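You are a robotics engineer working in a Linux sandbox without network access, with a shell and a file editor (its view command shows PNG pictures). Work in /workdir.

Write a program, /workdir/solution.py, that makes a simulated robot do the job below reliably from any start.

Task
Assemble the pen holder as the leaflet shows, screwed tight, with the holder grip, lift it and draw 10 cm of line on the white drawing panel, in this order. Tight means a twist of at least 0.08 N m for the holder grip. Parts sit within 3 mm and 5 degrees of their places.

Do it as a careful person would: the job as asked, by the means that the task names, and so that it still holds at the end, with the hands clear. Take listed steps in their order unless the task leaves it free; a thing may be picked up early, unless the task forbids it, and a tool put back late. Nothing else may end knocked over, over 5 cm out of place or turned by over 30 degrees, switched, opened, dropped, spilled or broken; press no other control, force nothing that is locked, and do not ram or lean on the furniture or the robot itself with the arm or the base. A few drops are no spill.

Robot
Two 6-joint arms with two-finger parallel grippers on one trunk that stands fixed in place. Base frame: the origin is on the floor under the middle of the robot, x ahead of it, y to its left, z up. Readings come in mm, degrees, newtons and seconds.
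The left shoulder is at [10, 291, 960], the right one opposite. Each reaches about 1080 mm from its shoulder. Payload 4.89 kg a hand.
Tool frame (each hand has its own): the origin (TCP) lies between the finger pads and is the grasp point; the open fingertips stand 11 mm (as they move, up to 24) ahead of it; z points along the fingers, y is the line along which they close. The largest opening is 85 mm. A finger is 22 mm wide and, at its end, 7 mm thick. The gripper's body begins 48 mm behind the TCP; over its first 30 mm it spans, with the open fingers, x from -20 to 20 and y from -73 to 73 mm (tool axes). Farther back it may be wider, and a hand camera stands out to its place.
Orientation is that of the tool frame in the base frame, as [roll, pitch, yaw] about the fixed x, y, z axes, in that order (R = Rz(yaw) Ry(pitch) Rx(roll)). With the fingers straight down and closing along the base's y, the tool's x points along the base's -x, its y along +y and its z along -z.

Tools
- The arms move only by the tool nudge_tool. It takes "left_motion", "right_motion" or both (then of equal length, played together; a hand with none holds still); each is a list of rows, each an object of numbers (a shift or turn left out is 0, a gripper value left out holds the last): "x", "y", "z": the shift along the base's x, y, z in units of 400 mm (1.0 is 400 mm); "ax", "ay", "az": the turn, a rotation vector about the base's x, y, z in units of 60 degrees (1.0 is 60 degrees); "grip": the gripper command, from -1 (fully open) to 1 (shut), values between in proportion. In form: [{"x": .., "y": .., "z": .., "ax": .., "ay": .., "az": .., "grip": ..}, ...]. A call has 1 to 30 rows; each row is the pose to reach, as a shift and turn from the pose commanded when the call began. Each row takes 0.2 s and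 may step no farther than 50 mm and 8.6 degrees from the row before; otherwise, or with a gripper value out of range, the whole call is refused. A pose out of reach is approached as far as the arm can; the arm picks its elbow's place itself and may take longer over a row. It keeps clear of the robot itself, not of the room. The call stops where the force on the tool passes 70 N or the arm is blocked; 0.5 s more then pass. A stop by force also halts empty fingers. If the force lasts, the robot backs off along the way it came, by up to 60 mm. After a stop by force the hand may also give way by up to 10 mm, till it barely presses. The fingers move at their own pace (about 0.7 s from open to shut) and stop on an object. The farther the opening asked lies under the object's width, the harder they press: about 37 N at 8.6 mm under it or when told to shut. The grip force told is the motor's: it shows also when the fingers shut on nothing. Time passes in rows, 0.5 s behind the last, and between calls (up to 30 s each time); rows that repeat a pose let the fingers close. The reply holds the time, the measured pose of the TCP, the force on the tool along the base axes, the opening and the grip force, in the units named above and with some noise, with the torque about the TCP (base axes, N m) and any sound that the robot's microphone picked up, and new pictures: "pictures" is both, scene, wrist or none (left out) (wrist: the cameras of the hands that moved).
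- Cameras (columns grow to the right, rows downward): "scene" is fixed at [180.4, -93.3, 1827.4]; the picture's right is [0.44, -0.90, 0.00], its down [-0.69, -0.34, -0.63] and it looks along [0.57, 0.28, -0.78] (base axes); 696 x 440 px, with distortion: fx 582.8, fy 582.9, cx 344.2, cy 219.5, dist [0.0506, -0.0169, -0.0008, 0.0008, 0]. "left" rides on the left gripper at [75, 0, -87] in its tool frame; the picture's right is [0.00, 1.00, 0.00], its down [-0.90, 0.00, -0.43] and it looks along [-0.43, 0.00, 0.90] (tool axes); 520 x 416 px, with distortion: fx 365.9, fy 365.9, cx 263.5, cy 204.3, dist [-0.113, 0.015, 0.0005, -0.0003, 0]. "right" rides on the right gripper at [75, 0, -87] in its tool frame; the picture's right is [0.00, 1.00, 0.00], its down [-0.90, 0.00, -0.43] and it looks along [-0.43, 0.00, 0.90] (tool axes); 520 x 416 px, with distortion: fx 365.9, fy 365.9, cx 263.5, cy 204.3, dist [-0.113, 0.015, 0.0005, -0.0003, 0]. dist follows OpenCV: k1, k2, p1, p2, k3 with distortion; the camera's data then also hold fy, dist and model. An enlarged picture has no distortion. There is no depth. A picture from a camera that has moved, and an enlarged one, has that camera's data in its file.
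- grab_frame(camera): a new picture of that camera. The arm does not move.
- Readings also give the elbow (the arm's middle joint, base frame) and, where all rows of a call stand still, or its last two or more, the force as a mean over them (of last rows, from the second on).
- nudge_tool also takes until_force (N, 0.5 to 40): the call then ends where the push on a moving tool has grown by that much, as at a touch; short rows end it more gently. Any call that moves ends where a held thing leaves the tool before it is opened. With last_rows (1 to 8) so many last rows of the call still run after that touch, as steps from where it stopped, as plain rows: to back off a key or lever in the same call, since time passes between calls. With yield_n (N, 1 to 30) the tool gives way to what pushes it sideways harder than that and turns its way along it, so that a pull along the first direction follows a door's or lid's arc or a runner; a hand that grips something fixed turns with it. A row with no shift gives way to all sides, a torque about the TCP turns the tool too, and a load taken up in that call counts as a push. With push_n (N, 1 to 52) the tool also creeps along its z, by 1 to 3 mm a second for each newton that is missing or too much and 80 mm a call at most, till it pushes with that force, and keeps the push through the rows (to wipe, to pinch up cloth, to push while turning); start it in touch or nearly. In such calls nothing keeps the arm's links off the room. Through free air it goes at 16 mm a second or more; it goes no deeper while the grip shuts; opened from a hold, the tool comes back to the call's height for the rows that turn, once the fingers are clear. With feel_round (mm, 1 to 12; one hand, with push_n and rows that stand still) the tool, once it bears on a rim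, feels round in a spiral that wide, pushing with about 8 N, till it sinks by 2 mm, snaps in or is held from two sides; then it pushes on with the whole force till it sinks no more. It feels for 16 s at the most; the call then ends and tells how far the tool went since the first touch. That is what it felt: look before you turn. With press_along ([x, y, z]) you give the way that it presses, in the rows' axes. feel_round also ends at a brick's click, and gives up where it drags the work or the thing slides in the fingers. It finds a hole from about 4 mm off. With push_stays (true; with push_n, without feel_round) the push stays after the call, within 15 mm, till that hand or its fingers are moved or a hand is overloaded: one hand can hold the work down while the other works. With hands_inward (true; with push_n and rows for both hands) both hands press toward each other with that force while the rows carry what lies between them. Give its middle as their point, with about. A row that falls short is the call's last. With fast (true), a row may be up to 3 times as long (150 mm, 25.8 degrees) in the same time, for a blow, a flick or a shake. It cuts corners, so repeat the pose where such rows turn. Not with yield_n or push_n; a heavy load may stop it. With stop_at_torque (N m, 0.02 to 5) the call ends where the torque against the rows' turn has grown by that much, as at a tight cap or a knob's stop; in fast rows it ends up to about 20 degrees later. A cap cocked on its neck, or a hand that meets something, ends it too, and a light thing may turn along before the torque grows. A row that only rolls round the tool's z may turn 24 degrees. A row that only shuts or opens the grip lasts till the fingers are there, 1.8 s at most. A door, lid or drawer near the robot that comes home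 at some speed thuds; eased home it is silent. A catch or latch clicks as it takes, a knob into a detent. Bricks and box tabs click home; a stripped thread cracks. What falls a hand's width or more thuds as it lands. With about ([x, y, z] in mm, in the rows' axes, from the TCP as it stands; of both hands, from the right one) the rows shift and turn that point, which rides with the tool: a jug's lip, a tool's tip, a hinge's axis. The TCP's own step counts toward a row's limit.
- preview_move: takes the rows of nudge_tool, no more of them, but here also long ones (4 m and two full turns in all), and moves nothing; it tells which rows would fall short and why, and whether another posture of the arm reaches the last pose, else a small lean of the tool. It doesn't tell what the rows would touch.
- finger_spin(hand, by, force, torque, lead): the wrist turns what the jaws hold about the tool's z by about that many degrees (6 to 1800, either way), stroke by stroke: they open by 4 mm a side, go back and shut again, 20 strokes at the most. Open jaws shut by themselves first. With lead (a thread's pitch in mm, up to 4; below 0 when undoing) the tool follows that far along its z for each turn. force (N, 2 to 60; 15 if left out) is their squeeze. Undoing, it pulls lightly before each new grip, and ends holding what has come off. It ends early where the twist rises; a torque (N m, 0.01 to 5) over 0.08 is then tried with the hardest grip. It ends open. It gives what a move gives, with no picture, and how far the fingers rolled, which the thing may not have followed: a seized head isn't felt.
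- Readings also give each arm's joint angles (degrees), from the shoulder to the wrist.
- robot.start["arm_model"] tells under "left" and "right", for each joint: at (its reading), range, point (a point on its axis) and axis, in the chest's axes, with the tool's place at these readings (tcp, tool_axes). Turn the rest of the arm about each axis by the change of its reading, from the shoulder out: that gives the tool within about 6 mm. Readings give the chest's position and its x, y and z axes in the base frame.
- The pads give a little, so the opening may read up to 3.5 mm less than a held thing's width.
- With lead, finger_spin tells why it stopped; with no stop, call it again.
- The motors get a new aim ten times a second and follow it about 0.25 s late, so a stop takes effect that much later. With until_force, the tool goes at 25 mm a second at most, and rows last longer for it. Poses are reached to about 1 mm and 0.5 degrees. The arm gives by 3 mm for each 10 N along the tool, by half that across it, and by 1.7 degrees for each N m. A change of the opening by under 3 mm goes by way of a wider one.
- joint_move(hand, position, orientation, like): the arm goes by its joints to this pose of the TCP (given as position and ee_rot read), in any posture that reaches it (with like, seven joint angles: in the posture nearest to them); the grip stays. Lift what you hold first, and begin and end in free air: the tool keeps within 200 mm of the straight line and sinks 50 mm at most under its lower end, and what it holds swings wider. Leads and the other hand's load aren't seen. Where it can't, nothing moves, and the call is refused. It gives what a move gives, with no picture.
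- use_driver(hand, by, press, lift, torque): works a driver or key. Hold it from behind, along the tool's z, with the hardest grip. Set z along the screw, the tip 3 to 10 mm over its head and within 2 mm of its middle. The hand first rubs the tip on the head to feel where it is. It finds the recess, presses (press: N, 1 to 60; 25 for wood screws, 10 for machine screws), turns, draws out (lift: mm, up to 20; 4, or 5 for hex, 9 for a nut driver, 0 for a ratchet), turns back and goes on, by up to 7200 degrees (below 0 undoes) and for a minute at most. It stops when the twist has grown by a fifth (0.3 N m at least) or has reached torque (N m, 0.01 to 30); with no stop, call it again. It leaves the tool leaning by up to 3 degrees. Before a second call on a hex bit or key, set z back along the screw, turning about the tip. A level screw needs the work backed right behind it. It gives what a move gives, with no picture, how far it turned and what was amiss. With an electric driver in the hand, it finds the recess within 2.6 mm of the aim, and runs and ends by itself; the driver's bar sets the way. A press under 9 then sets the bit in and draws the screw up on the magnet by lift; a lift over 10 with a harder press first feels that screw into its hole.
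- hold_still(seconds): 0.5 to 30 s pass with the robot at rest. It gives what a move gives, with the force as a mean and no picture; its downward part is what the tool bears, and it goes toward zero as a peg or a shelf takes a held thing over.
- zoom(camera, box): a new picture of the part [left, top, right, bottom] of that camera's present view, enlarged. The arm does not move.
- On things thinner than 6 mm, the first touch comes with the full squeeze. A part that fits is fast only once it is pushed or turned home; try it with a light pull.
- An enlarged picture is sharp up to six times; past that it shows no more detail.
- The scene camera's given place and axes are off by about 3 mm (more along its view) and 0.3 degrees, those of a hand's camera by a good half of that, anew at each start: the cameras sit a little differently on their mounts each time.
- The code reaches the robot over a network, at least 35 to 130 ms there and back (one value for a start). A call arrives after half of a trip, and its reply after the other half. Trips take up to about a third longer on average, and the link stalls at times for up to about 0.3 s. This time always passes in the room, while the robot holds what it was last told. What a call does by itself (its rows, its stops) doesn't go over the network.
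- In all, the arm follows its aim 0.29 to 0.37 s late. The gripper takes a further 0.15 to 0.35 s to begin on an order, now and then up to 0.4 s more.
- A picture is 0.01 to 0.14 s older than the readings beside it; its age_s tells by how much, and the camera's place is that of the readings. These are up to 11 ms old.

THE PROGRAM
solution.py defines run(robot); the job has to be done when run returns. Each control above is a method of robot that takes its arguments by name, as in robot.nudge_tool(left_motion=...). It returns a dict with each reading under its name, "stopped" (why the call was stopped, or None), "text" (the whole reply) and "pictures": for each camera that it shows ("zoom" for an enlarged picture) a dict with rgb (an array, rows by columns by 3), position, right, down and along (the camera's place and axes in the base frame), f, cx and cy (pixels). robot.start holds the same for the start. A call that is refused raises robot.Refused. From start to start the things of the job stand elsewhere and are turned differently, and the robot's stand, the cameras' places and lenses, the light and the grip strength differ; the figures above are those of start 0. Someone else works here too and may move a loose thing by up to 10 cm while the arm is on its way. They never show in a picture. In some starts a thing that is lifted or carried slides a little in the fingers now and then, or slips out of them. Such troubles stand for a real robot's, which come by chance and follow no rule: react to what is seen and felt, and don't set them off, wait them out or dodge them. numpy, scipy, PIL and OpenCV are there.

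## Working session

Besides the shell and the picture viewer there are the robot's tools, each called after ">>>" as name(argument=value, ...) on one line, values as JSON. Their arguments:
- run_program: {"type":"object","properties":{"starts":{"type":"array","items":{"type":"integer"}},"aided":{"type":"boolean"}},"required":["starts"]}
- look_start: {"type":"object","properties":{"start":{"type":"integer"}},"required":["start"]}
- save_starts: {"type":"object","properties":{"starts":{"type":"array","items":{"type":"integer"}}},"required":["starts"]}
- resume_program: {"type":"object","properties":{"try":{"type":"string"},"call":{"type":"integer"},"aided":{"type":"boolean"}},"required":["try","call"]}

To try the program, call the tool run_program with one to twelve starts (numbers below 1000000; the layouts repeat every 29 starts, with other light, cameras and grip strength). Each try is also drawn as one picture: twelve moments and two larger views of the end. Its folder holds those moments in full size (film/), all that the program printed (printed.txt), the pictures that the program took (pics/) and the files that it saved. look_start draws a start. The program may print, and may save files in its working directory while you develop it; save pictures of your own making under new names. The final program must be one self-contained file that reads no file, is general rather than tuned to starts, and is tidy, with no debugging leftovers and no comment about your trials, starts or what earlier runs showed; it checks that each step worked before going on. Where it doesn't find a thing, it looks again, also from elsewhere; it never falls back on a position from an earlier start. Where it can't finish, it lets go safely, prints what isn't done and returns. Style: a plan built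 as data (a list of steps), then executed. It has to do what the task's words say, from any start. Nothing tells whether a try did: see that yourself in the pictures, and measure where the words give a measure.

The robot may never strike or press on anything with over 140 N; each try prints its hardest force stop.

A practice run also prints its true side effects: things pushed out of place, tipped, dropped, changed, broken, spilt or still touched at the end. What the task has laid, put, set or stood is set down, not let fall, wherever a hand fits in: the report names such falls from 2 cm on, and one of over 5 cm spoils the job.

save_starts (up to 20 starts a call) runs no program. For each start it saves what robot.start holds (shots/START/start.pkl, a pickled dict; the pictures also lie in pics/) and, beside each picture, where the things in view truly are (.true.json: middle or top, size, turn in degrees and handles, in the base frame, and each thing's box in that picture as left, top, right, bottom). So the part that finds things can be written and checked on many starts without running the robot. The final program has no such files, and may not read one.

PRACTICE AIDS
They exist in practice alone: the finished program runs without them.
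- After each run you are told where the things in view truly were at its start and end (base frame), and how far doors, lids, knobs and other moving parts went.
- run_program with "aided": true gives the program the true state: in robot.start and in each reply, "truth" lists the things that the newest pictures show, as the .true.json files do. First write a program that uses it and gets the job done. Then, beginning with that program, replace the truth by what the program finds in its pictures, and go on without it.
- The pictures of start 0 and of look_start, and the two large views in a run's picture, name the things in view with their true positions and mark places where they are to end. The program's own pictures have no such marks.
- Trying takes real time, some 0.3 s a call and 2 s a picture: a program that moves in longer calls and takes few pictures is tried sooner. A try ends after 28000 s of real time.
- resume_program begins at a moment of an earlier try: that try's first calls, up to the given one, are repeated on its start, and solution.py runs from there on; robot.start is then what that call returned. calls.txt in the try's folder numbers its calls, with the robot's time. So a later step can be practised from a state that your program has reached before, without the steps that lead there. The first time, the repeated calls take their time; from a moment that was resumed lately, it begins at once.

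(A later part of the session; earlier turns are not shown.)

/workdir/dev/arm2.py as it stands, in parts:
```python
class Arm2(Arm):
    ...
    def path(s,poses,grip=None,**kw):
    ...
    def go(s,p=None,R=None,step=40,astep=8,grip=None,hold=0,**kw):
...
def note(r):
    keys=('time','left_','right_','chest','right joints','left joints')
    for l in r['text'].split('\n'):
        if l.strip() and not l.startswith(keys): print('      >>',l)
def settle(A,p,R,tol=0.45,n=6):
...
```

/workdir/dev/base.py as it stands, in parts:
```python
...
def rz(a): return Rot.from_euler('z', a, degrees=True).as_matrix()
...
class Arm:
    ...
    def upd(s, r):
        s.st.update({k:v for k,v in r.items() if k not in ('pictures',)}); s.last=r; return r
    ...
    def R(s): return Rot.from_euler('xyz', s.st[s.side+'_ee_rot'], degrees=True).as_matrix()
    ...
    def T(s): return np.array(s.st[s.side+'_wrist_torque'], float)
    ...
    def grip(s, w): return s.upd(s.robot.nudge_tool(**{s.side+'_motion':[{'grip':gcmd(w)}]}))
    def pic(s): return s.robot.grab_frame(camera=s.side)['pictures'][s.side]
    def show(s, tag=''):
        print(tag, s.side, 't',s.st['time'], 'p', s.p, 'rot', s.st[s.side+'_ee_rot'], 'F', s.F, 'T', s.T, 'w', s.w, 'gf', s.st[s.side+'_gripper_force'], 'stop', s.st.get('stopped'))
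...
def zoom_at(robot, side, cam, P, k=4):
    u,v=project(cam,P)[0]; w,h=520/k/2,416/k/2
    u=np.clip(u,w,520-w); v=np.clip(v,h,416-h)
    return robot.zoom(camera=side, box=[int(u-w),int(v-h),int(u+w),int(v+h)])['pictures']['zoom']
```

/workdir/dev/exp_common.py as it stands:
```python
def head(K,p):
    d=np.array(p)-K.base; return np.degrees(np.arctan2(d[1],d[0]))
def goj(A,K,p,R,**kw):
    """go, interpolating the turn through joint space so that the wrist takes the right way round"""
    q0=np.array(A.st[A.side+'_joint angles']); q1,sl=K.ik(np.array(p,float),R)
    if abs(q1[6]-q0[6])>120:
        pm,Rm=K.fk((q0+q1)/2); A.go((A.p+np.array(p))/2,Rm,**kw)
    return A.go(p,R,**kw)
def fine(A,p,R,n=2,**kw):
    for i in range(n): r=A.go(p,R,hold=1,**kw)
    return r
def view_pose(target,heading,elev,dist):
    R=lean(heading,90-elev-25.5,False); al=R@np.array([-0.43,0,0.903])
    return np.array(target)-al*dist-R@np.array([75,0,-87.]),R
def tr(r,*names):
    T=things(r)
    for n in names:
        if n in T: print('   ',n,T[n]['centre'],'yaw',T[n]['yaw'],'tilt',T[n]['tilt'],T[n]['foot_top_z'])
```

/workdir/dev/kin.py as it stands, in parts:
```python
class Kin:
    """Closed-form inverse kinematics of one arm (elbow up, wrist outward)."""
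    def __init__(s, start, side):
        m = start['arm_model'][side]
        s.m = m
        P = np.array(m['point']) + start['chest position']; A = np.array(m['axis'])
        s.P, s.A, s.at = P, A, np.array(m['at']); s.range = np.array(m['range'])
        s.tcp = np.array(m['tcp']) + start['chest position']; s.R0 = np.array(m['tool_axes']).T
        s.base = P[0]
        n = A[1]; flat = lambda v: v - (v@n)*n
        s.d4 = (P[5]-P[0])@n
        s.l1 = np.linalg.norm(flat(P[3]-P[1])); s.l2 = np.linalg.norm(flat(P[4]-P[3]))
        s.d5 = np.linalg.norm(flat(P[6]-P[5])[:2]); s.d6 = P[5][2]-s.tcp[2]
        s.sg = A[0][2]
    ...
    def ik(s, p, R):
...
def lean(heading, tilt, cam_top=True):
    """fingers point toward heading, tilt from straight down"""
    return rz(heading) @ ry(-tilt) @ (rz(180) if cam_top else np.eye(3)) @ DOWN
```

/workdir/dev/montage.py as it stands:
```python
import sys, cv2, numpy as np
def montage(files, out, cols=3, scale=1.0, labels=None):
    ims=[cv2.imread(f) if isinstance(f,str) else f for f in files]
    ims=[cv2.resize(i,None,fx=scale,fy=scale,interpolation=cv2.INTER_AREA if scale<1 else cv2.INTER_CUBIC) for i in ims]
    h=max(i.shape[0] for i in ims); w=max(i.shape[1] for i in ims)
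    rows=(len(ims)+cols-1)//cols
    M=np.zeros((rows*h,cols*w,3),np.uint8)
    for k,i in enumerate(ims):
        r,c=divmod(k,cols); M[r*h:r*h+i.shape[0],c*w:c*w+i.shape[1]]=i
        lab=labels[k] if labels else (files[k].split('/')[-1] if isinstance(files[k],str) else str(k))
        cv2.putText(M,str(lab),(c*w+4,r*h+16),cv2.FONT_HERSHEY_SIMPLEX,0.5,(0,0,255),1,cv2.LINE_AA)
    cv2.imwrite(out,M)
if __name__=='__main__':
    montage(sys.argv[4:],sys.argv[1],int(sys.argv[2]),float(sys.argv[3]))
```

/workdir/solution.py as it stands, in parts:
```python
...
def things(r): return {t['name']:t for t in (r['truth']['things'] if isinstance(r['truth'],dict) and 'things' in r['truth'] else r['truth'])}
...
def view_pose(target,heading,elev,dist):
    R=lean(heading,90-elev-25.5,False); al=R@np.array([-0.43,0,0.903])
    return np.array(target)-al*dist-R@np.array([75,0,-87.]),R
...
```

View /workdir/dev/m.png

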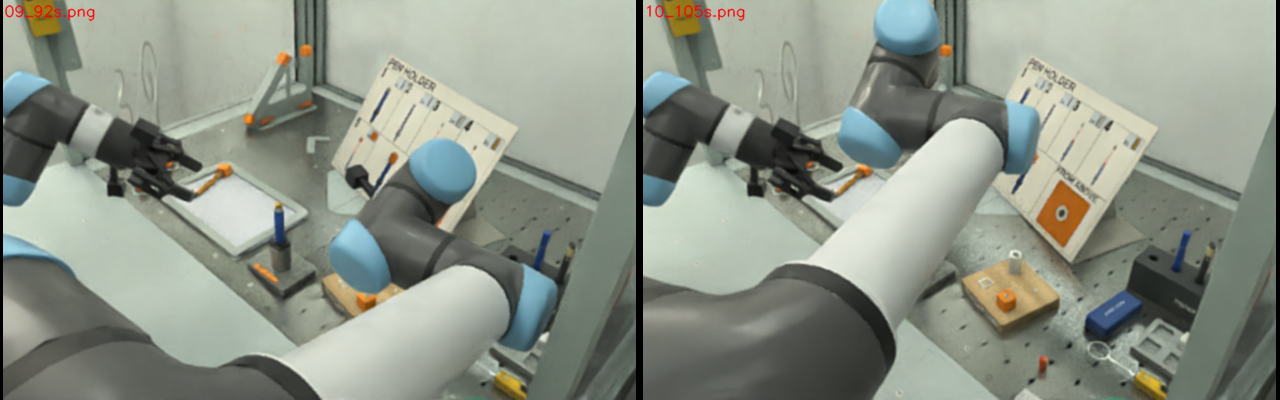

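```bash
cd /workdir
cat >> dev/arm2.py <<'E'
def swing(A,K,p,R,grip=None):
    """straight line, the wrist's roll interpolated by its joint angle"""
    p=np.array(p,float); q0=K.ik(A.cp,A.cR)[0][6]; q1=K.ik(p,R)[0][6]
    z0,z1=A.cR[:,2],R[:,2]; ax=np.cross(z0,z1); an=np.arctan2(np.linalg.norm(ax),z0@z1); ax=ax/(np.linalg.norm(ax)+1e-12)
    n=int(max(1,np.ceil(np.linalg.norm(p-A.cp)/40),np.ceil((abs(q1-q0)+np.degrees(an)+15)/7)))
    poses=[]
    for i in range(1,n+1):
        t=i/n; pt=A.cp+(p-A.cp)*t; Rt=Rot.from_rotvec(ax*an*t).as_matrix()@A.cR
        Rt=Rt@rz(K.sg*(q0+(q1-q0)*t-K.ik(pt,Rt)[0][6]))
        poses.append((pt,Rt))
    assert np.allclose(poses[-1][1],R,atol=1e-3)
    for i in range(0,n,30): r=A.path(poses[i:i+30],grip)
    return r
E
python3 - <<'E'
import pickle
st=pickle.load(open('/workdir/shots/7/start.pkl','rb'))
open('/workdir/dev/am.py','w').write('AM='+repr({'arm_model':st['arm_model'],'chest position':[0,0,960]})+'\n')
E
cat dev/base.py dev/kin.py dev/exp_common.py dev/arm2.py dev/am.py > solution.py; cat >> solution.py <<'E'
def run(robot):
    st=dict(robot.start); print(list(st.keys()))
    A=Arm2(robot,'right',st); L=Arm2(robot,'left',st); KR,KL=Kin(AM,'right'),Kin(AM,'left')
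    b=np.array([690,80,1036.]); name='holder grip'
    cl=L.pic()
    A.go([A.p[0],A.p[1],1150])
    hb=head(KR,b)-30; Rb=lean(hb,35)
    g=np.array([724,-106,927-12.]); R=lean(-13,35); tcp=g-R[:,2]*23
    swing(A,KR,[tcp[0],tcp[1],1150],R,grip=45); A.show(); print(st['right_joint angles'])
    A.go(tcp+[0,0,30],R); c0=A.pic(); zoom_at(robot,'right',c0,g,3)
    settle(A,tcp,R); A.show('at'); off=A.R.T@(g-A.p); off[1]=0
    A.grip(0); A.show('gripped')
    r=A.go(tcp+[0,0,60],R,step=20); A.show('lifted'); c0=A.pic()
    gb=b+[0,0,13+60]; tb=gb-Rb@off
    A.go([tcp[0],tcp[1],tb[2]],R); A.go(tb,Rb); zoom_at(robot,'left',cl,gb,4)
    gb=b+[0,0,13+10]; tb=gb-Rb@off
    r=settle(A,tb,Rb); A.show('over')
    c0=A.pic(); zoom_at(robot,'right',c0,gb,3)
    zoom_at(robot,'left',cl,b+[0,0,8],4)
    tr(robot.grab_frame(camera='left'),name,'holder barrel')
    r=A.go(A.cp+[0,0,-22],Rb,step=2,until_force=4); A.show('down'); note(r)
    zoom_at(robot,'left',cl,b+[0,0,8],4); tr(robot.grab_frame(camera='left'),name,'holder barrel')
    r=A.grip(45); note(r); A.go(A.cp+[0,0,40]); tr(robot.grab_frame(camera='right'),name,'holder barrel')
    zoom_at(robot,'left',cl,b+[0,0,8],4)
    A.go([A.p[0],A.p[1],1120])
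E
```

```text
(no output)
```

>>> resume_program(try="007_start7", call=78, aided=true)

```text
start 7: the program ran to its end; ended at 115 s after 28 calls; force stops 0; side effects: none; picture: runs/008_start7/film.png
truly, at the start (base frame, mm): felt refill middle [801.0, -58.0, 955.0], turned -103.0 degrees; spacer middle [786.0, -121.0, 910.0], turned -103.0 degrees; brass weight middle [738.0, -44.0, 914.0], turned -103.0 degrees; holder grip middle [724.0, -106.0, 914.0], turned -103.0 degrees; white drawing panel middle [748.0, 318.0, 884.0], turned -90.0 degrees; holder barrel middle [690.0, 80.0, 975.0], turned -90.0 degrees; assembly stand middle [690.0, 80.0, 917.0], turned -90.0 degrees
truly, at the end (base frame, mm): brass weight middle [690.0, 80.0, 1029.0], turned -99.0 degrees; holder grip middle [697.0, 84.0, 1043.0], turned -75.0 degrees; white drawing panel middle [748.0, 318.0, 884.0], turned -90.0 degrees; holder barrel middle [690.0, 80.0, 975.0], turned -90.0 degrees; assembly stand middle [690.0, 80.0, 917.0], turned -90.0 degrees; pen holder parts board middle [762.0, -82.0, 912.0], turned -103.0 degrees; drawing frame middle [750.0, 325.0, 883.0], turned -90.0 degrees; pen cap middle [680.0, -223.0, 893.0], turned -70.0 degrees; leaflet middle [1067.0, 62.0, 1013.0], turned -108.0 degrees; wavy contour stand middle [669.0, 546.0, 1019.0], turned -135.0 degrees; board eraser middle [850.0, -242.0, 894.0], turned -6.0 degrees
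truly, parts that move: wavy front clamp lever turns from 0 (shut) to 90 (open) degrees: -0 at the start, -0 to -0 on the way, -0 at the end; main switch turns from 0 (shut) to 90 (open) degrees: 90 at the start, 90 to 90 on the way, 90 at the end; wand switch slides from 0 (shut) to 8 (open) mm: 0 at the start, 0 to 0 on the way, 0 at the end
['stopped', 'text', 'time', 'left_position', 'left_ee_rot', 'left_wrist_force', 'left_wrist_torque', 'left_grip_width', 'left_gripper_force', 'left_joint angles', 'left_elbow', 'right_position', 'right_ee_rot', 'right_wrist_force', 'right_wrist_torque', 'right_grip_width', 'right_gripper_force', 'right_joint angles', 'right_elbow', "right joints allow a turn about the tool's z of", 'chest position', 'chest axes', 'truth', 'pictures', 'arm_model']
 right t 97.4 p [ 711.8 -101.8 1151.3] rot [179.8, -34.9, -12.5] F [ 0.5  0.7 -0.2] T [-0.04  0.02  0.02] w 45.6 gf 0.0 stop None
[21.6, 18.6, 0.0, 80.7, 129.2, 109.0, -150.9]
settle 1 [-0.35 -0.07  3.36]
at right t 100.4 p [ 710.8 -103.1  937.2] rot [179.8, -35.0, -12.6] F [ 0.1 -0.4 -0.8] T [-0.01  0.02 -0.02] w 45.6 gf 0.1 stop None
gripped right t 102.5 p [ 710.8 -103.   937.2] rot [179.8, -34.9, -12.6] F [0.1 0.3 0.1] T [0.02 0.04 0.01] w 24.6 gf 40.8 stop None
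lifted right t 103.8 p [ 711.5 -102.4  994.6] rot [179.8, -34.9, -12.6] F [ 0.6  0.2 -0.6] T [0.   0.01 0.02] w 24.6 gf 41.0 stop None
settle 2 [ 0.07  0.18 -0.2 ]
over right t 109.5 p [ 676.7   78.2 1081. ] rot [180.0, -35.2, 8.6] F [ 0.3  0.4 -0.6] T [-0.02  0.01  0.03] w 24.6 gf 40.5 stop None
    holder grip [690.0, 80.0, 1059.0] yaw -81.0 tilt 0 [1046.0, 1071.0]
    holder barrel [690.0, 80.0, 975.0] yaw -90.0 tilt 0 [914.0, 1036.0]
down right t 112.0 p [ 677.4   78.7 1071.3] rot [180.0, -35.2, 8.6] F [-0.9 -0.3  1.2] T [-0.02 -0.01 -0.01] w 24.6 gf 41.2 stop stopped in row 8 (right hand): the force on the tool changed by as much as was asked; the commanded pose now lies on the row's line, as far along as the tool got
      >> stopped in row 8 (right hand): the force on the tool changed by as much as was asked; the commanded pose now lies on the row's line, as far along as the tool got
    holder grip [691.0, 81.0, 1049.0] yaw -81.0 tilt 0 [1036.0, 1061.0]
    holder barrel [690.0, 80.0, 975.0] yaw -90.0 tilt 0 [914.0, 1036.0]
    holder grip [697.0, 84.0, 1043.0] yaw -75.0 tilt 37 [1024.0, 1063.0]
    holder barrel [690.0, 80.0, 975.0] yaw -90.0 tilt 0 [914.0, 1036.0]
```

```bash
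cd /workdir; d=$(ls -d runs/* | tail -1); echo $d; cut -c1-200 $d/printed.txt | head -8;  python3 dev/montage.py dev/m.png 4 0.7 $(ls $d/pics/*zoom.png | tail -6) $(ls $d/pics/*right.png | tail -3 | head -1); tail -1 $d/calls.txt
```

```text
runs/008_start7
['stopped', 'text', 'time', 'left_position', 'left_ee_rot', 'left_wrist_force', 'left_wrist_torque', 'left_grip_width', 'left_gripper_force', 'left_joint angles', 'left_elbow', 'right_position', 'righ
 right t 97.4 p [ 711.8 -101.8 1151.3] rot [179.8, -34.9, -12.5] F [ 0.5  0.7 -0.2] T [-0.04  0.02  0.02] w 45.6 gf 0.0 stop None
[21.6, 18.6, 0.0, 80.7, 129.2, 109.0, -150.9]
settle 1 [-0.35 -0.07  3.36]
at right t 100.4 p [ 710.8 -103.1  937.2] rot [179.8, -35.0, -12.6] F [ 0.1 -0.4 -0.8] T [-0.01  0.02 -0.02] w 45.6 gf 0.1 stop None
gripped right t 102.5 p [ 710.8 -103.   937.2] rot [179.8, -34.9, -12.6] F [0.1 0.3 0.1] T [0.02 0.04 0.01] w 24.6 gf 40.8 stop None
lifted right t 103.8 p [ 711.5 -102.4  994.6] rot [179.8, -34.9, -12.6] F [ 0.6  0.2 -0.6] T [0.   0.01 0.02] w 24.6 gf 41.0 stop None
settle 2 [ 0.07  0.18 -0.2 ]
106 115.4 s nudge_tool
```

View /workdir/dev/m.png

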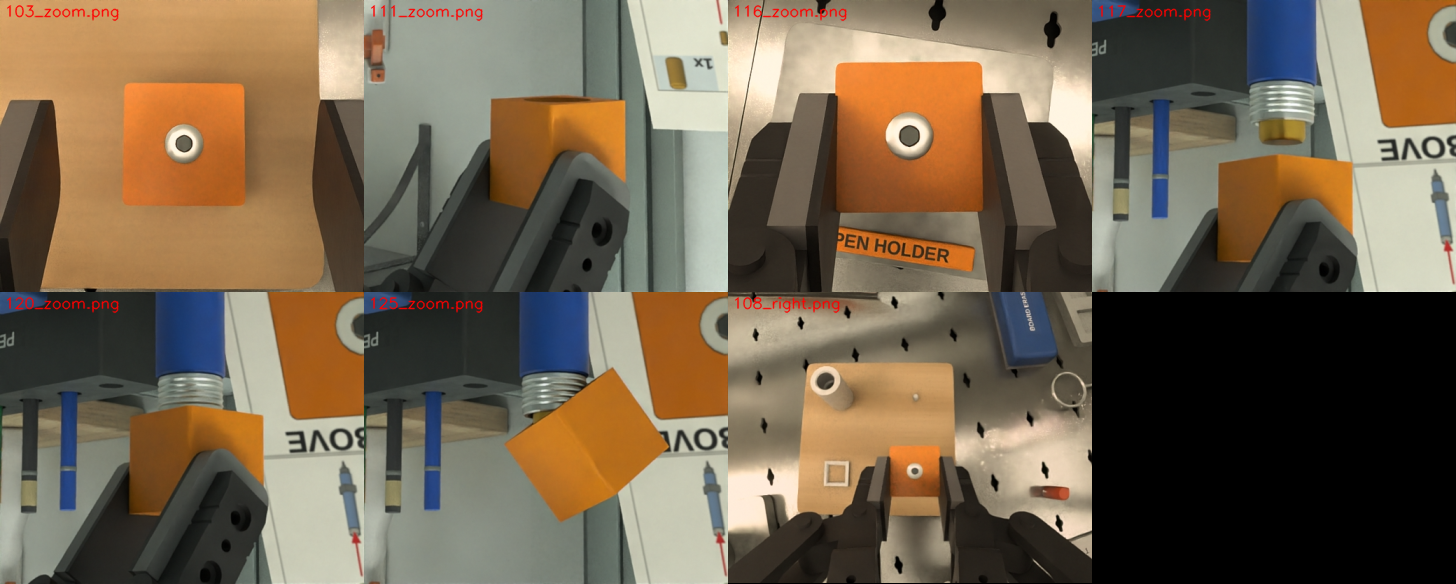

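```bash
cd /workdir; sed -n '90,106p' runs/008_start7/calls.txt | tr '\n' ';'; cat dev/base.py dev/kin.py dev/exp_common.py dev/arm2.py > dev/pre.py; cat dev/pre.py > solution.py; cat >> solution.py <<'E'
def run(robot):
    st=dict(robot.start)
    A=Arm2(robot,'right',st); L=Arm2(robot,'left',st); KR,KL=Kin(st,'right'),Kin(st,'left')
    b=np.array([690,80,1036.]); name='holder grip'
    cl=L.pic(); A.show()
    p0=A.p.copy(); R=A.R.copy()
    for dx,dy in ((0,0),(-0.7,0),(-1.4,0),(-0.7,-0.7),(-0.7,0.7),(-2.1,0),(-1.4,-1.4)):
        settle(A,p0+[dx,dy,-8],R)
        r=A.go(A.cp+[0,0,-12],step=1,until_force=5); 
        r=A.upd(robot.hold_still(seconds=0.5)); print(dx,dy,A.p-p0,A.F,A.T)
        A.go(p0+[dx,dy,-6])
    settle(A,p0+[-0.7,0,-8],R)
    r=A.go(A.cp+[0,0,-12],step=1,until_force=3); A.show()
    r=A.path([(A.cp,A.cR)]*10,push_n=8,feel_round=2,press_along=[0,0,-1]); A.show(); note(r)
    zoom_at(robot,'left',cl,b+[0,0,8],4); tr(robot.grab_frame(camera='left'),name,'holder barrel')
E
```

```text
90 105.3 s nudge_tool;91 107.0 s nudge_tool;92 107.1 s zoom;93 108.4 s nudge_tool;94 109.5 s nudge_tool;95 109.5 s grab_frame;96 109.6 s zoom;97 109.7 s zoom;98 109.8 s grab_frame;99 112.0 s nudge_tool;100 112.1 s zoom;101 112.2 s grab_frame;102 113.5 s nudge_tool;103 114.4 s nudge_tool;104 114.4 s grab_frame;105 114.5 s zoom;106 115.4 s nudge_tool;
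```

>>> resume_program(try="008_start7", call=98, aided=true)

```text
start 7: the program ran to its end; ended at 179 s after 41 calls; force stops 0; side effects: none; picture: runs/009_start7/film.png
truly, at the start (base frame, mm): felt refill middle [801.0, -58.0, 955.0], turned -103.0 degrees; spacer middle [786.0, -121.0, 910.0], turned -103.0 degrees; brass weight middle [738.0, -44.0, 914.0], turned -103.0 degrees; holder grip middle [724.0, -106.0, 914.0], turned -103.0 degrees; white drawing panel middle [748.0, 318.0, 884.0], turned -90.0 degrees; holder barrel middle [690.0, 80.0, 975.0], turned -90.0 degrees; assembly stand middle [690.0, 80.0, 917.0], turned -90.0 degrees
truly, at the end (base frame, mm): holder grip middle [690.0, 80.0, 1043.0], turned -82.0 degrees; white drawing panel middle [748.0, 318.0, 884.0], turned -90.0 degrees; holder barrel middle [690.0, 80.0, 975.0], turned -89.0 degrees; assembly stand middle [690.0, 80.0, 917.0], turned -90.0 degrees; pen holder parts board middle [762.0, -82.0, 912.0], turned -103.0 degrees; drawing frame middle [750.0, 325.0, 883.0], turned -90.0 degrees; pen cap middle [680.0, -223.0, 893.0], turned -70.0 degrees; leaflet middle [1067.0, 62.0, 1013.0], turned -108.0 degrees; board eraser middle [850.0, -242.0, 894.0], turned -6.0 degrees; wavy contour stand middle [669.0, 546.0, 1019.0], turned -135.0 degrees; ruler middle [622.0, -328.0, 882.0], turned -88.0 degrees
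truly, parts that move: wand switch slides from 0 (shut) to 8 (open) mm: 0 at the start, 0 to 0 on the way, 0 at the end
 right t 109.8 p [ 676.7   78.  1081. ] rot [180.0, -35.2, 8.6] F [-0.6 -0.2 -0.7] T [ 0.03 -0.03  0.01] w 24.8 gf 40.5 stop None
settle 1 [0.  0.  0.6]
0 0 [  1.4   1.4 -10. ] [ 0.  -0.3 -0.3] [0.   0.01 0.03]
settle 3 [ 0.2  0.1 -0.4]
-0.7 0 [ -0.5   0.1 -15.3] [-0.4 -0.6  0.4] [-0.05 -0.03  0.01]
settle 1 [ 0.2  0.2 -0.5]
-1.4 0 [ -1.3  -0.1 -15.3] [ 1.5 -0.9  0.1] [-0.06 -0.1  -0.02]
settle 1 [ 0.4 -0.1  0.4]
-0.7 -0.7 [ -0.7  -0.5 -15.3] [ 0.8 -0.8  0.4] [-0.1  -0.08 -0.02]
settle 1 [0.2 0.  0.2]
-0.7 0.7 [ -0.5   0.2 -15.3] [ 0.5 -0.5  0. ] [-0.16 -0.06 -0.01]
settle 1 [ 0.  -0.3 -0.1]
-2.1 0 [-1.8 -0.2 -8.5] [ 2.5 -1.   0.1] [-0.13 -0.11  0.03]
settle 2 [ 0.2 -0.1  0. ]
-1.4 -1.4 [ -1.1  -1.3 -15.1] [ 2.4 -0.6  1.3] [ 0.01 -0.23 -0.01]
settle 5 [-0.3 -0.3 -0.4]
 right t 161.4 p [ 676.5   78.  1065.7] rot [179.8, -34.8, 8.9] F [0.5 0.5 0. ] T [-0.02 -0.03 -0.02] w 24.8 gf 40.4 stop stopped in row 10 (right hand): the force on the tool changed by as much as was asked; the commanded pose now lies on the row's line, as far along as the tool got
 right t 178.7 p [ 676.5   78.6 1065.7] rot [179.6, -34.9, 8.1] F [-1.9 -1.   6.7] T [-0.09  0.09  0.  ] w 24.8 gf 41.0 stop None
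      >> the right tool went since the first touch: [0.5, 0.7, 0.0]
    holder grip [690.0, 80.0, 1043.0] yaw -82.0 tilt 0 [1031.0, 1056.0]
    holder barrel [690.0, 80.0, 975.0] yaw -89.0 tilt 0 [914.0, 1036.0]
```

```bash
cd /workdir; d=$(ls -d runs/* | tail -1); echo $d; cut -c1-300 $d/printed.txt | head -8;  python3 dev/montage.py dev/m.png 4 1 $(ls $d/pics/*zoom.png | tail -1) ; tail -1 $d/calls.txt
```

```text
runs/009_start7
 right t 109.8 p [ 676.7   78.  1081. ] rot [180.0, -35.2, 8.6] F [-0.6 -0.2 -0.7] T [ 0.03 -0.03  0.01] w 24.8 gf 40.5 stop None
settle 1 [0.  0.  0.6]
0 0 [  1.4   1.4 -10. ] [ 0.  -0.3 -0.3] [0.   0.01 0.03]
settle 3 [ 0.2  0.1 -0.4]
-0.7 0 [ -0.5   0.1 -15.3] [-0.4 -0.6  0.4] [-0.05 -0.03  0.01]
settle 1 [ 0.2  0.2 -0.5]
-1.4 0 [ -1.3  -0.1 -15.3] [ 1.5 -0.9  0.1] [-0.06 -0.1  -0.02]
settle 1 [ 0.4 -0.1  0.4]
139 178.8 s grab_frame
```

```bash
cd /workdir; tail -5 runs/009_start7/calls.txt
cat dev/pre.py > solution.py; cat >> solution.py <<'E'
def run(robot):
    st=dict(robot.start)
    A=Arm2(robot,'right',st); L=Arm2(robot,'left',st); KR,KL=Kin(st,'right'),Kin(st,'left')
    b=np.array([690,80,1036.]); name='holder grip'
    cl=L.pic(); A.show()
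    A.grip(45); A.go(A.cp+[0,0,50]); r=robot.grab_frame(camera='left'); tr(r,name,'holder barrel'); zoom_at(robot,'left',cl,b+[0,0,8],4)
    yaw=things(r)[name]['yaw']
    A.go([650,-150,1180])
    p,R=view_pose(b+[0,0,5],45,10,260); swing(A,KR,p+[0,0,60],R,grip=85); A.go(p); A.show(); print(st['right_joint angles']); cr=A.pic()
    h=yaw+180
    L.go(L.cp+[0,0,60]); R=lean(h,0,False); print(KL.ik(b,R))
    swing(L,KL,b+[0,0,100],R,grip=50); top=1055.7
    tcp=np.array([690,80,top-17+22.5]); settle(L,tcp,R); L.show(); print(st['left_joint angles'])
    zoom_at(robot,'right',cr,b+[0,0,8],4)
    for k in range(6):
        L.grip(22); L.show('gripped')
        for j in range(3):
            poses=[(L.cp+[0,0,-0.0*i],rz(-15*i)@L.cR) for i in range(1,7)]
            r=L.path(poses,stop_at_torque=0.1); L.show('turned'); note(r)
            if r['stopped']: break
        stop=r['stopped']
        if stop:
            for j in range(6):
                r=L.path([(L.cp,rz(-2)@L.cR)]*4); L.show('more'); note(r)
                if abs(L.T[2])>0.25: break
        L.grip(50); r=robot.grab_frame(camera='right'); tr(r,name,'holder barrel','assembly stand'); zoom_at(robot,'right',cr,b+[0,0,8],4)
        if stop: break
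        L.path([(tcp,rz(22.5*i)@L.cR) for i in range(1,13)])
E
```

```text
135 158.8 s nudge_tool
136 161.4 s nudge_tool
137 178.7 s nudge_tool
138 178.8 s zoom
139 178.8 s grab_frame
```

>>> resume_program(try="009_start7", call=136, aided=true)

```text
start 7: the program ran to its end; ended at 245 s after 55 calls; force stops 0; side effects: none; picture: runs/010_start7/film.png
truly, at the start (base frame, mm): felt refill middle [801.0, -58.0, 955.0], turned -103.0 degrees; spacer middle [786.0, -121.0, 910.0], turned -103.0 degrees; brass weight middle [738.0, -44.0, 914.0], turned -103.0 degrees; holder grip middle [724.0, -106.0, 914.0], turned -103.0 degrees; white drawing panel middle [748.0, 318.0, 884.0], turned -90.0 degrees; holder barrel middle [690.0, 80.0, 975.0], turned -90.0 degrees; assembly stand middle [690.0, 80.0, 917.0], turned -90.0 degrees
truly, at the end (base frame, mm): holder grip middle [690.0, 80.0, 1039.0], turned -84.0 degrees; white drawing panel middle [748.0, 318.0, 884.0], turned -90.0 degrees; holder barrel middle [690.0, 80.0, 975.0], turned -93.0 degrees; assembly stand middle [690.0, 80.0, 917.0], turned -91.0 degrees; pen holder parts board middle [762.0, -82.0, 912.0], turned -103.0 degrees; pen cap middle [680.0, -223.0, 893.0], turned -70.0 degrees; drawing frame middle [750.0, 325.0, 883.0], turned -90.0 degrees; ruler middle [622.0, -328.0, 882.0], turned -88.0 degrees; leaflet middle [1067.0, 62.0, 1013.0], turned -108.0 degrees; board eraser middle [850.0, -242.0, 894.0], turned -6.0 degrees; pen middle [759.0, 417.0, 894.0], turned 107.0 degrees; circle stencil middle [692.0, -355.0, 881.0], turned -78.0 degrees; wand switch middle [768.0, -377.0, 903.0], slid to 0.0 (shut 0.0, open 8.0)
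truly, parts that move: wand switch slides from 0 (shut) to 8 (open) mm: 0 at the start, 0 to 0 on the way, 0 at the end; wavy front clamp lever turns from 0 (shut) to 90 (open) degrees: -0 at the start, -0 to -0 on the way, -0 at the end
[690.0, 80.0, 975.0] yaw -92.0 tilt 0 [914.0, 1036.0]
    assembly stand [690.0, 80.0, 917.0] yaw -90.0 tilt 0 [880.0, 954.0]
gripped left t 216.3 p [ 690.4   79.4 1061.2] rot [179.8, 0.1, -81.1] F [-0.1  0.3 -0.5] T [-0.01  0.01  0.01] w 25.4 gf 11.2 stop None
turned left t 218.2 p [ 690.    79.7 1060.8] rot [180.0, 0.1, -171.1] F [-0.3  1.8  0.8] T [0.13 0.09 0.02] w 25.4 gf 11.6 stop None
turned left t 220.1 p [ 690.3   79.7 1060.6] rot [-179.8, 0.0, 99.0] F [ 0.8 -0.7 -0.5] T [0.01 0.02 0.01] w 25.4 gf 11.3 stop None
turned left t 221.9 p [ 689.8   80.2 1060.8] rot [179.9, 0.1, 9.0] F [-0.3  0.8 -0.6] T [0.05 0.03 0.06] w 25.4 gf 11.7 stop None
    holder grip [690.0, 80.0, 1040.0] yaw -171.0 tilt 0 [1027.0, 1052.0]
    holder barrel [690.0, 80.0, 975.0] yaw -92.0 tilt 0 [914.0, 1036.0]
    assembly stand [690.0, 80.0, 917.0] yaw -90.0 tilt 0 [880.0, 954.0]
gripped left t 228.2 p [ 690.2   79.9 1061.3] rot [179.9, 0.2, -80.8] F [-0.5 -0.2 -0.2] T [ 0.02  0.01 -0.02] w 24.8 gf 15.6 stop None
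turned left t 230.0 p [ 690.2   80.4 1060.9] rot [-179.8, 0.0, -171.2] F [-1.4 -0.5  0. ] T [-0.1   0.07  0.04] w 24.8 gf 15.9 stop None
turned left t 231.9 p [ 690.5   79.8 1061. ] rot [-179.7, 0.1, 99.1] F [0.7 1.3 0.3] T [0.07 0.07 0.  ] w 24.8 gf 16.4 stop None
turned left t 234.0 p [ 690.1   79.7 1060.6] rot [-179.8, 0.2, 13.7] F [0.  1.2 0.6] T [-0.01  0.01 -0.1 ] w 24.8 gf 15.8 stop stopped in row 6 (left hand): the torque grew by the amount asked; the commanded pose is now the measured one
      >> stopped in row 6 (left hand): the torque grew by the amount asked; the commanded pose is now the measured one
more left t 235.5 p [ 690.1   79.7 1060.2] rot [-179.8, 0.2, 11.9] F [-0.6 -0.4 -0.1] T [-0.04 -0.01  0.01] w 24.8 gf 15.9 stop None
more left t 236.9 p [ 690.1   79.7 1060.3] rot [-179.8, 0.2, 9.8] F [-0.4  0.5  0.1] T [0.01 0.   0.02] w 24.8 gf 16.0 stop None
more left t 239.3 p [ 690.2   79.7 1060.3] rot [-179.8, 0.2, 8.0] F [-0.9 -0.7  0.3] T [-0.02  0.03  0.18] w 24.8 gf 16.3 stop None
more left t 240.8 p [ 690.2   79.8 1060.4] rot [-179.8, 0.3, 6.4] F [-0.3 -0.1 -0.2] T [-0.01  0.01  0.22] w 24.8 gf 15.7 stop None
more left t 242.2 p [ 690.3   79.8 1060.6] rot [-179.8, 0.3, 4.6] F [0.4 0.9 0.2] T [0.   0.   0.46] w 25.1 gf 16.0 stop None
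    holder grip [690.0, 80.0, 1039.0] yaw -84.0 tilt 0 [1026.0, 1051.0]
    holder barrel [690.0, 80.0, 975.0] yaw -93.0 tilt 0 [914.0, 1036.0]
    assembly stand [690.0, 80.0, 917.0] yaw -91.0 tilt 0 [880.0, 954.0]
```

```bash
cd /workdir; d=$(ls -d runs/* | tail -1); echo $d; cut -c1-200 $d/printed.txt | grep -v 'holder barrel\|assembly';  python3 dev/montage.py dev/m.png 4 0.6 $(ls $d/pics/*zoom.png | tail -8) ; tail -1 $d/calls.txt
```

```text
runs/010_start7
 right t 161.4 p [ 676.2   78.1 1065.6] rot [179.8, -34.8, 8.9] F [-0.5 -0.1  0. ] T [ 0.03 -0.04  0.01] w 24.8 gf 40.5 stop stopped in row 10 (right hand): the force on the tool changed by as much as
    holder grip [690.0, 80.0, 1043.0] yaw -81.0 tilt 0 [1031.0, 1056.0]
 right t 173.8 p [ 589.7  -20.3 1096. ] rot [-179.9, 54.5, -135.1] F [-0.9 -0.9  0.1] T [-0.03 -0.02  0.01] w 85.2 gf 0.0 stop None
[17.2, 8.6, 0.0, 115.8, 175.5, 67.8, -17.0]
(array([ 17.57,  30.29,   0.  ,  66.89,  97.18,  90.  , 116.57]), np.float64(135.04286120426468))
settle 6 [ 0.1 -0.9  0.3]
 left t 189.6 p [ 690.1   79.1 1061.5] rot [179.9, 0.1, -81.0] F [-0.6  1.1 -0.2] T [-0.01  0.03 -0.01] w 50.5 gf 0.0 stop None
[17.7, 30.1, 0.0, 63.4, 93.4, 90.1, 116.7]
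gripped left t 191.8 p [ 690.    79.1 1061.6] rot [-180.0, 0.1, -81.0] F [ 0.5 -0.4  2.7] T [-0.02 -0.01  0.03] w 25.1 gf 11.3 stop None
turned left t 193.6 p [ 689.4   79.5 1061.2] rot [179.9, 0.1, -171.2] F [0.5 0.5 0. ] T [0.01 0.03 0.01] w 25.1 gf 11.2 stop None
turned left t 195.5 p [ 689.8   80.5 1060.9] rot [-180.0, -0.1, 98.9] F [0.  0.2 0.3] T [ 0.07 -0.06  0.01] w 25.1 gf 11.8 stop None
turned left t 197.4 p [ 690.3   80.  1060.6] rot [-180.0, 0.0, 9.0] F [ 0.9  1.  -0.1] T [ 0.08 -0.09  0.03] w 25.1 gf 11.7 stop None
    holder grip [690.0, 80.0, 1042.0] yaw 9.0 tilt 0 [1029.0, 1054.0]
gripped left t 203.9 p [ 690.2   79.8 1061.3] rot [179.8, 0.1, -80.9] F [ 0.3 -0.1 -0.4] T [0.01 0.02 0.03] w 24.6 gf 12.0 stop None
turned left t 205.9 p [ 689.8   79.7 1060.9] rot [179.8, 0.1, -171.0] F [0.7 0.  0.1] T [ 0.03 -0.01  0.02] w 24.6 gf 12.3 stop None
turned left t 208.4 p [ 689.4   79.5 1060.8] rot [179.7, -0.1, 99.0] F [ 0.6  0.9 -0.1] T [ 0.09 -0.11  0.  ] w 24.6 gf 11.6 stop None
turned left t 210.3 p [ 689.8   79.5 1061.1] rot [-179.9, 0.0, 9.1] F [-0.1  0.6  0. ] T [0.06 0.04 0.01] w 24.6 gf 12.3 stop None
    holder grip [690.0, 80.0, 1041.0] yaw 99.0 tilt 0 [1028.0, 1053.0]
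gripped left t 216.3 p [ 690.4   79.4 1061.2] rot [179.8, 0.1, -81.1] F [-0.1  0.3 -0.5] T [-0.01  0.01  0.01] w 25.4 gf 11.2 stop None
turned left t 218.2 p [ 690.    79.7 1060.8] rot [180.0, 0.1, -171.1] F [-0.3  1.8  0.8] T [0.13 0.09 0.02] w 25.4 gf 11.6 stop None
turned left t 220.1 p [ 690.3   79.7 1060.6] rot [-179.8, 0.0, 99.0] F [ 0.8 -0.7 -0.5] T [0.01 0.02 0.01] w 25.4 gf 11.3 stop None
turned left t 221.9 p [ 689.8   80.2 1060.8] rot [179.9, 0.1, 9.0] F [-0.3  0.8 -0.6] T [0.05 0.03 0.06] w 25.4 gf 11.7 stop None
    holder grip [690.0, 80.0, 1040.0] yaw -171.0 tilt 0 [1027.0, 1052.0]
gripped left t 228.2 p [ 690.2   79.9 1061.3] rot [179.9, 0.2, -80.8] F [-0.5 -0.2 -0.2] T [ 0.02  0.01 -0.02] w 24.8 gf 15.6 stop None
turned left t 230.0 p [ 690.2   80.4 1060.9] rot [-179.8, 0.0, -171.2] F [-1.4 -0.5  0. ] T [-0.1   0.07  0.04] w 24.8 gf 15.9 stop None
turned left t 231.9 p [ 690.5   79.8 1061. ] rot [-179.7, 0.1, 99.1] F [0.7 1.3 0.3] T [0.07 0.07 0.  ] w 24.8 gf 16.4 stop None
turned left t 234.0 p [ 690.1   79.7 1060.6] rot [-179.8, 0.2, 13.7] F [0.  1.2 0.6] T [-0.01  0.01 -0.1 ] w 24.8 gf 15.8 stop stopped in row 6 (left hand): the torque grew by the amount asked; the co
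      >> stopped in row 6 (left hand): the torque grew by the amount asked; the commanded pose is now the measured one
more left t 235.5 p [ 690.1   79.7 1060.2] rot [-179.8, 0.2, 11.9] F [-0.6 -0.4 -0.1] T [-0.04 -0.01  0.01] w 24.8 gf 15.9 stop None
more left t 236.9 p [ 690.1   79.7 1060.3] rot [-179.8, 0.2, 9.8] F [-0.4  0.5  0.1] T [0.01 0.   0.02] w 24.8 gf 16.0 stop None
more left t 239.3 p [ 690.2   79.7 1060.3] rot [-179.8, 0.2, 8.0] F [-0.9 -0.7  0.3] T [-0.02  0.03  0.18] w 24.8 gf 16.3 stop None
more left t 240.8 p [ 690.2   79.8 1060.4] rot [-179.8, 0.3, 6.4] F [-0.3 -0.1 -0.2] T [-0.01  0.01  0.22] w 24.8 gf 15.7 stop None
more left t 242.2 p [ 690.3   79.8 1060.6] rot [-179.8, 0.3, 4.6] F [0.4 0.9 0.2] T [0.   0.   0.46] w 25.1 gf 16.0 stop None
    holder grip [690.0, 80.0, 1039.0] yaw -84.0 tilt 0 [1026.0, 1051.0]
191 244.5 s zoom
```

```bash
cd /workdir
cat dev/pre.py > solution.py; cat >> solution.py <<'E'
def run(robot):
    st=dict(robot.start)
    A=Arm2(robot,'right',st); L=Arm2(robot,'left',st); KR,KL=Kin(st,'right'),Kin(st,'left')
    b=np.array([690,80,1036.]); name='holder grip'
    cr=A.pic(); L.show()
    R=lean(-174,0,False); p0=np.array([690,80,1051-20+22.5]); L.go(p0,R); L.grip(0); L.show('gripped')
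    r=L.go(p0+[0,0,75],step=8); L.show('lifted'); note(r); r=robot.grab_frame(camera='right'); tr(r,name,'holder barrel','assembly stand','felt refill')
    zoom_at(robot,'right',cr,[690,80,975],3)
    swing(L,KL,p0+[0,0,75],lean(-90,0,False))
    L.pic()
    for k,up in enumerate((4,3,2,1,0,-0.5)):
        s=np.array([690+20+k*20,80+140,p0[2]+75]); 
        if k==0:
            L.go(s); L.go([s[0],s[1],p0[2]-5]); r=L.go(L.cp+[0,0,-25],step=1,until_force=2); L.show('touch'); note(r); zc=L.p[2]; print('tip would be at',901+zc-p0[2])
            r=robot.grab_frame(camera='left');  tr(r,name,'holder barrel','assembly stand','felt refill')
            L.go(L.cp+[0,0,15])
        L.go([s[0],s[1],zc+15]); L.go([s[0],s[1],zc+up],step=3); r=L.go(L.cp+[0,120,0],step=6); L.show('drawn %s'%up); note(r); L.go(L.cp+[0,0,15])
    L.go(L.cp+[0,0,80]); L.go(p0+[0,0,75]); L.pic(); swing(L,KL,p0+[0,0,75],R); settle(L,p0+[0,0,62],R)
    zoom_at(robot,'right',cr,[690,80,965],3)
    r=L.go(p0+[0,0,-3],step=3,until_force=4); L.show('back'); note(r)
    L.grip(50); L.go(L.cp+[0,0,60]); r=robot.grab_frame(camera='right'); tr(r,name,'holder barrel','assembly stand','felt refill')
    swing(L,KL,[690,80+220,1130],lean(0,0,False),grip=85); c=L.pic(); zoom_at(robot,'left',c,[760,280,885],2)
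E
```

```text
(no output)
```

>>> resume_program(try="010_start7", call=191, aided=true)

```text
start 7: the program ran to its end; ended at 339 s after 50 calls; force stops 0; side effects: none; picture: runs/011_start7/film.png
truly, at the start (base frame, mm): felt refill middle [801.0, -58.0, 955.0], turned -103.0 degrees; spacer middle [786.0, -121.0, 910.0], turned -103.0 degrees; brass weight middle [738.0, -44.0, 914.0], turned -103.0 degrees; holder grip middle [724.0, -106.0, 914.0], turned -103.0 degrees; white drawing panel middle [748.0, 318.0, 884.0], turned -90.0 degrees; holder barrel middle [690.0, 80.0, 975.0], turned -90.0 degrees; assembly stand middle [690.0, 80.0, 917.0], turned -90.0 degrees
truly, at the end (base frame, mm): holder grip middle [690.0, 80.0, 1039.0], turned -82.0 degrees; white drawing panel middle [748.0, 318.0, 884.0], turned -90.0 degrees; holder barrel middle [690.0, 80.0, 975.0], turned -91.0 degrees; assembly stand middle [690.0, 80.0, 917.0], turned -91.0 degrees; drawing frame middle [750.0, 325.0, 883.0], turned -90.0 degrees; pen holder parts board middle [762.0, -82.0, 912.0], turned -103.0 degrees; pen middle [759.0, 417.0, 894.0], turned 107.0 degrees; pen cap middle [680.0, -223.0, 893.0], turned -70.0 degrees; wavy front clamp lever middle [640.0, 515.0, 894.0], turned to -0.0 degrees (shut 0.0, open 90.0); wavy contour stand middle [669.0, 546.0, 1019.0], turned -135.0 degrees; spiral contour stand middle [769.0, 596.0, 1029.0], turned -135.0 degrees; wavy rear clamp lever middle [690.0, 565.0, 894.0], turned to -0.0 degrees (shut 0.0, open 90.0); spiral front clamp lever middle [740.0, 565.0, 894.0], turned to -0.0 degrees (shut 0.0, open 90.0); ruler middle [622.0, -328.0, 882.0], turned -88.0 degrees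; board eraser middle [850.0, -242.0, 894.0], turned -6.0 degrees; spiral rear clamp lever middle [790.0, 615.0, 894.0], turned to -0.0 degrees (shut 0.0, open 90.0)
truly, parts that move: wand switch slides from 0 (shut) to 8 (open) mm: 0 at the start, 0 to 0 on the way, 0 at the end; wavy front clamp lever turns from 0 (shut) to 90 (open) degrees: -0 at the start, -0 to -0 on the way, -0 at the end; wavy rear clamp lever turns from 0 (shut) to 90 (open) degrees: -0 at the start, -0 to -0 on the way, -0 at the end; spiral front clamp lever turns from 0 (shut) to 90 (open) degrees: -0 at the start, -0 to -0 on the way, -0 at the end; spiral rear clamp lever turns from 0 (shut) to 90 (open) degrees: -0 at the start, -0 to -0 on the way, -0 at the end
   assembly stand [690.0, 80.0, 917.0] yaw -91.0 tilt 0 [880.0, 954.0]
    felt refill [691.0, 80.0, 1026.0] yaw -104.0 tilt 0 [976.0, 1076.0]
touch left t 262.6 p [ 709.8  219.3 1034.7] rot [-179.9, -0.1, 89.7] F [0.5 0.7 0.7] T [0.01 0.   0.  ] w 25.1 gf 41.3 stop stopped in row 18 (left hand): the force on the tool changed by as much as was asked; the commanded pose now lies on the row's line, as far along as the tool got
      >> stopped in row 18 (left hand): the force on the tool changed by as much as was asked; the commanded pose now lies on the row's line, as far along as the tool got
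tip would be at 882.2
    holder grip [710.0, 220.0, 1019.0] yaw 0.0 tilt 0 [1007.0, 1032.0]
    holder barrel [710.0, 220.0, 956.0] yaw -9.0 tilt 0 [894.0, 1017.0]
    assembly stand [690.0, 80.0, 917.0] yaw -91.0 tilt 0 [880.0, 954.0]
    felt refill [710.0, 220.0, 935.0] yaw -20.0 tilt 1 [885.0, 985.0]
drawn 4 left t 270.6 p [ 710.3  340.2 1038.6] rot [-179.9, -0.1, 89.7] F [-0.1 -0.3 -1. ] T [ 0.01 -0.03 -0.01] w 25.1 gf 41.2 stop None
drawn 3 left t 279.1 p [ 730.7  341.2 1037.6] rot [-179.9, -0.1, 89.7] F [-0.4  0.1 -0.4] T [-0.01  0.   -0.02] w 25.1 gf 40.8 stop None
drawn 2 left t 287.8 p [ 750.1  340.9 1037.2] rot [-179.9, -0.1, 89.7] F [-0.4 -0.8 -0.3] T [-0.01  0.02 -0.01] w 25.1 gf 40.9 stop None
drawn 1 left t 298.4 p [ 768.6  340.7 1035.1] rot [-179.9, -0.1, 89.7] F [ 0.3  0.1 -0.3] T [0.   0.04 0.02] w 25.1 gf 40.1 stop None
drawn 0 left t 307.1 p [ 789.6  340.2 1035. ] rot [-179.9, 0.0, 89.7] F [-0.8  0.3  0.2] T [-0.06  0.01  0.  ] w 25.1 gf 40.5 stop None
drawn -0.5 left t 316.1 p [ 809.7  340.2 1034.4] rot [-179.9, 0.2, 89.7] F [ 0.8 -1.   4.3] T [-0.19  0.02  0.03] w 25.1 gf 40.4 stop None
settle 1 [ 0.4 -0.2  0.3]
back left t 330.1 p [ 689.6   80.  1060.7] rot [-179.8, 0.0, 6.4] F [ 0.6 -0.4 -0.9] T [-0.03  0.07  0.01] w 25.1 gf 41.0 stop stopped in row 21 (left hand): the force on the tool changed by as much as was asked; the commanded pose now lies on the row's line, as far along as the tool got
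      >> stopped in row 21 (left hand): the force on the tool changed by as much as was asked; the commanded pose now lies on the row's line, as far along as the tool got
    holder grip [690.0, 80.0, 1039.0] yaw -82.0 tilt 0 [1026.0, 1051.0]
    holder barrel [690.0, 80.0, 975.0] yaw -91.0 tilt 0 [914.0, 1036.0]
    assembly stand [690.0, 80.0, 917.0] yaw -91.0 tilt 0 [880.0, 954.0]
    felt refill [690.0, 80.0, 951.0] yaw -103.0 tilt 0 [901.0, 1001.0]
```

```bash
cd /workdir; d=$(ls -d runs/* | tail -1); echo $d; cut -c1-200 $d/printed.txt | head -12;  python3 dev/montage.py dev/m.png 4 0.8 $(ls $d/pics/*.png | tail -10 | sed -n '1,3p;5,6p;7p;9,10p') ; tail -1 $d/calls.txt
```

```text
runs/011_start7
 left t 244.5 p [ 690.2   79.6 1060.5] rot [-179.9, 0.2, 3.9] F [-0.4  0.3 -0.2] T [ 0.01 -0.01  0.02] w 49.5 gf 0.0 stop None
gripped left t 247.6 p [ 689.8   80.2 1054.2] rot [-179.9, 0.2, 6.0] F [-0.5 -0.1  0.1] T [0.02 0.03 0.  ] w 25.1 gf 40.6 stop None
lifted left t 250.3 p [ 690.2   81.  1129.2] rot [-179.9, 0.2, 6.0] F [ 0.1 -0.4 -0.2] T [0.01 0.01 0.03] w 25.1 gf 41.2 stop None
    holder grip [691.0, 81.0, 1114.0] yaw -84.0 tilt 0 [1101.0, 1126.0]
    holder barrel [691.0, 81.0, 1050.0] yaw -93.0 tilt 0 [989.0, 1111.0]
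    assembly stand [690.0, 80.0, 917.0] yaw -91.0 tilt 0 [880.0, 954.0]
    felt refill [691.0, 80.0, 1026.0] yaw -104.0 tilt 0 [976.0, 1076.0]
touch left t 262.6 p [ 709.8  219.3 1034.7] rot [-179.9, -0.1, 89.7] F [0.5 0.7 0.7] T [0.01 0.   0.  ] w 25.1 gf 41.3 stop stopped in row 18 (left hand): the force on the tool changed by as much as w
      >> stopped in row 18 (left hand): the force on the tool changed by as much as was asked; the commanded pose now lies on the row's line, as far along as the tool got
tip would be at 882.2
    holder grip [710.0, 220.0, 1019.0] yaw 0.0 tilt 0 [1007.0, 1032.0]
    holder barrel [710.0, 220.0, 956.0] yaw -9.0 tilt 0 [894.0, 1017.0]
241 338.7 s zoom
```

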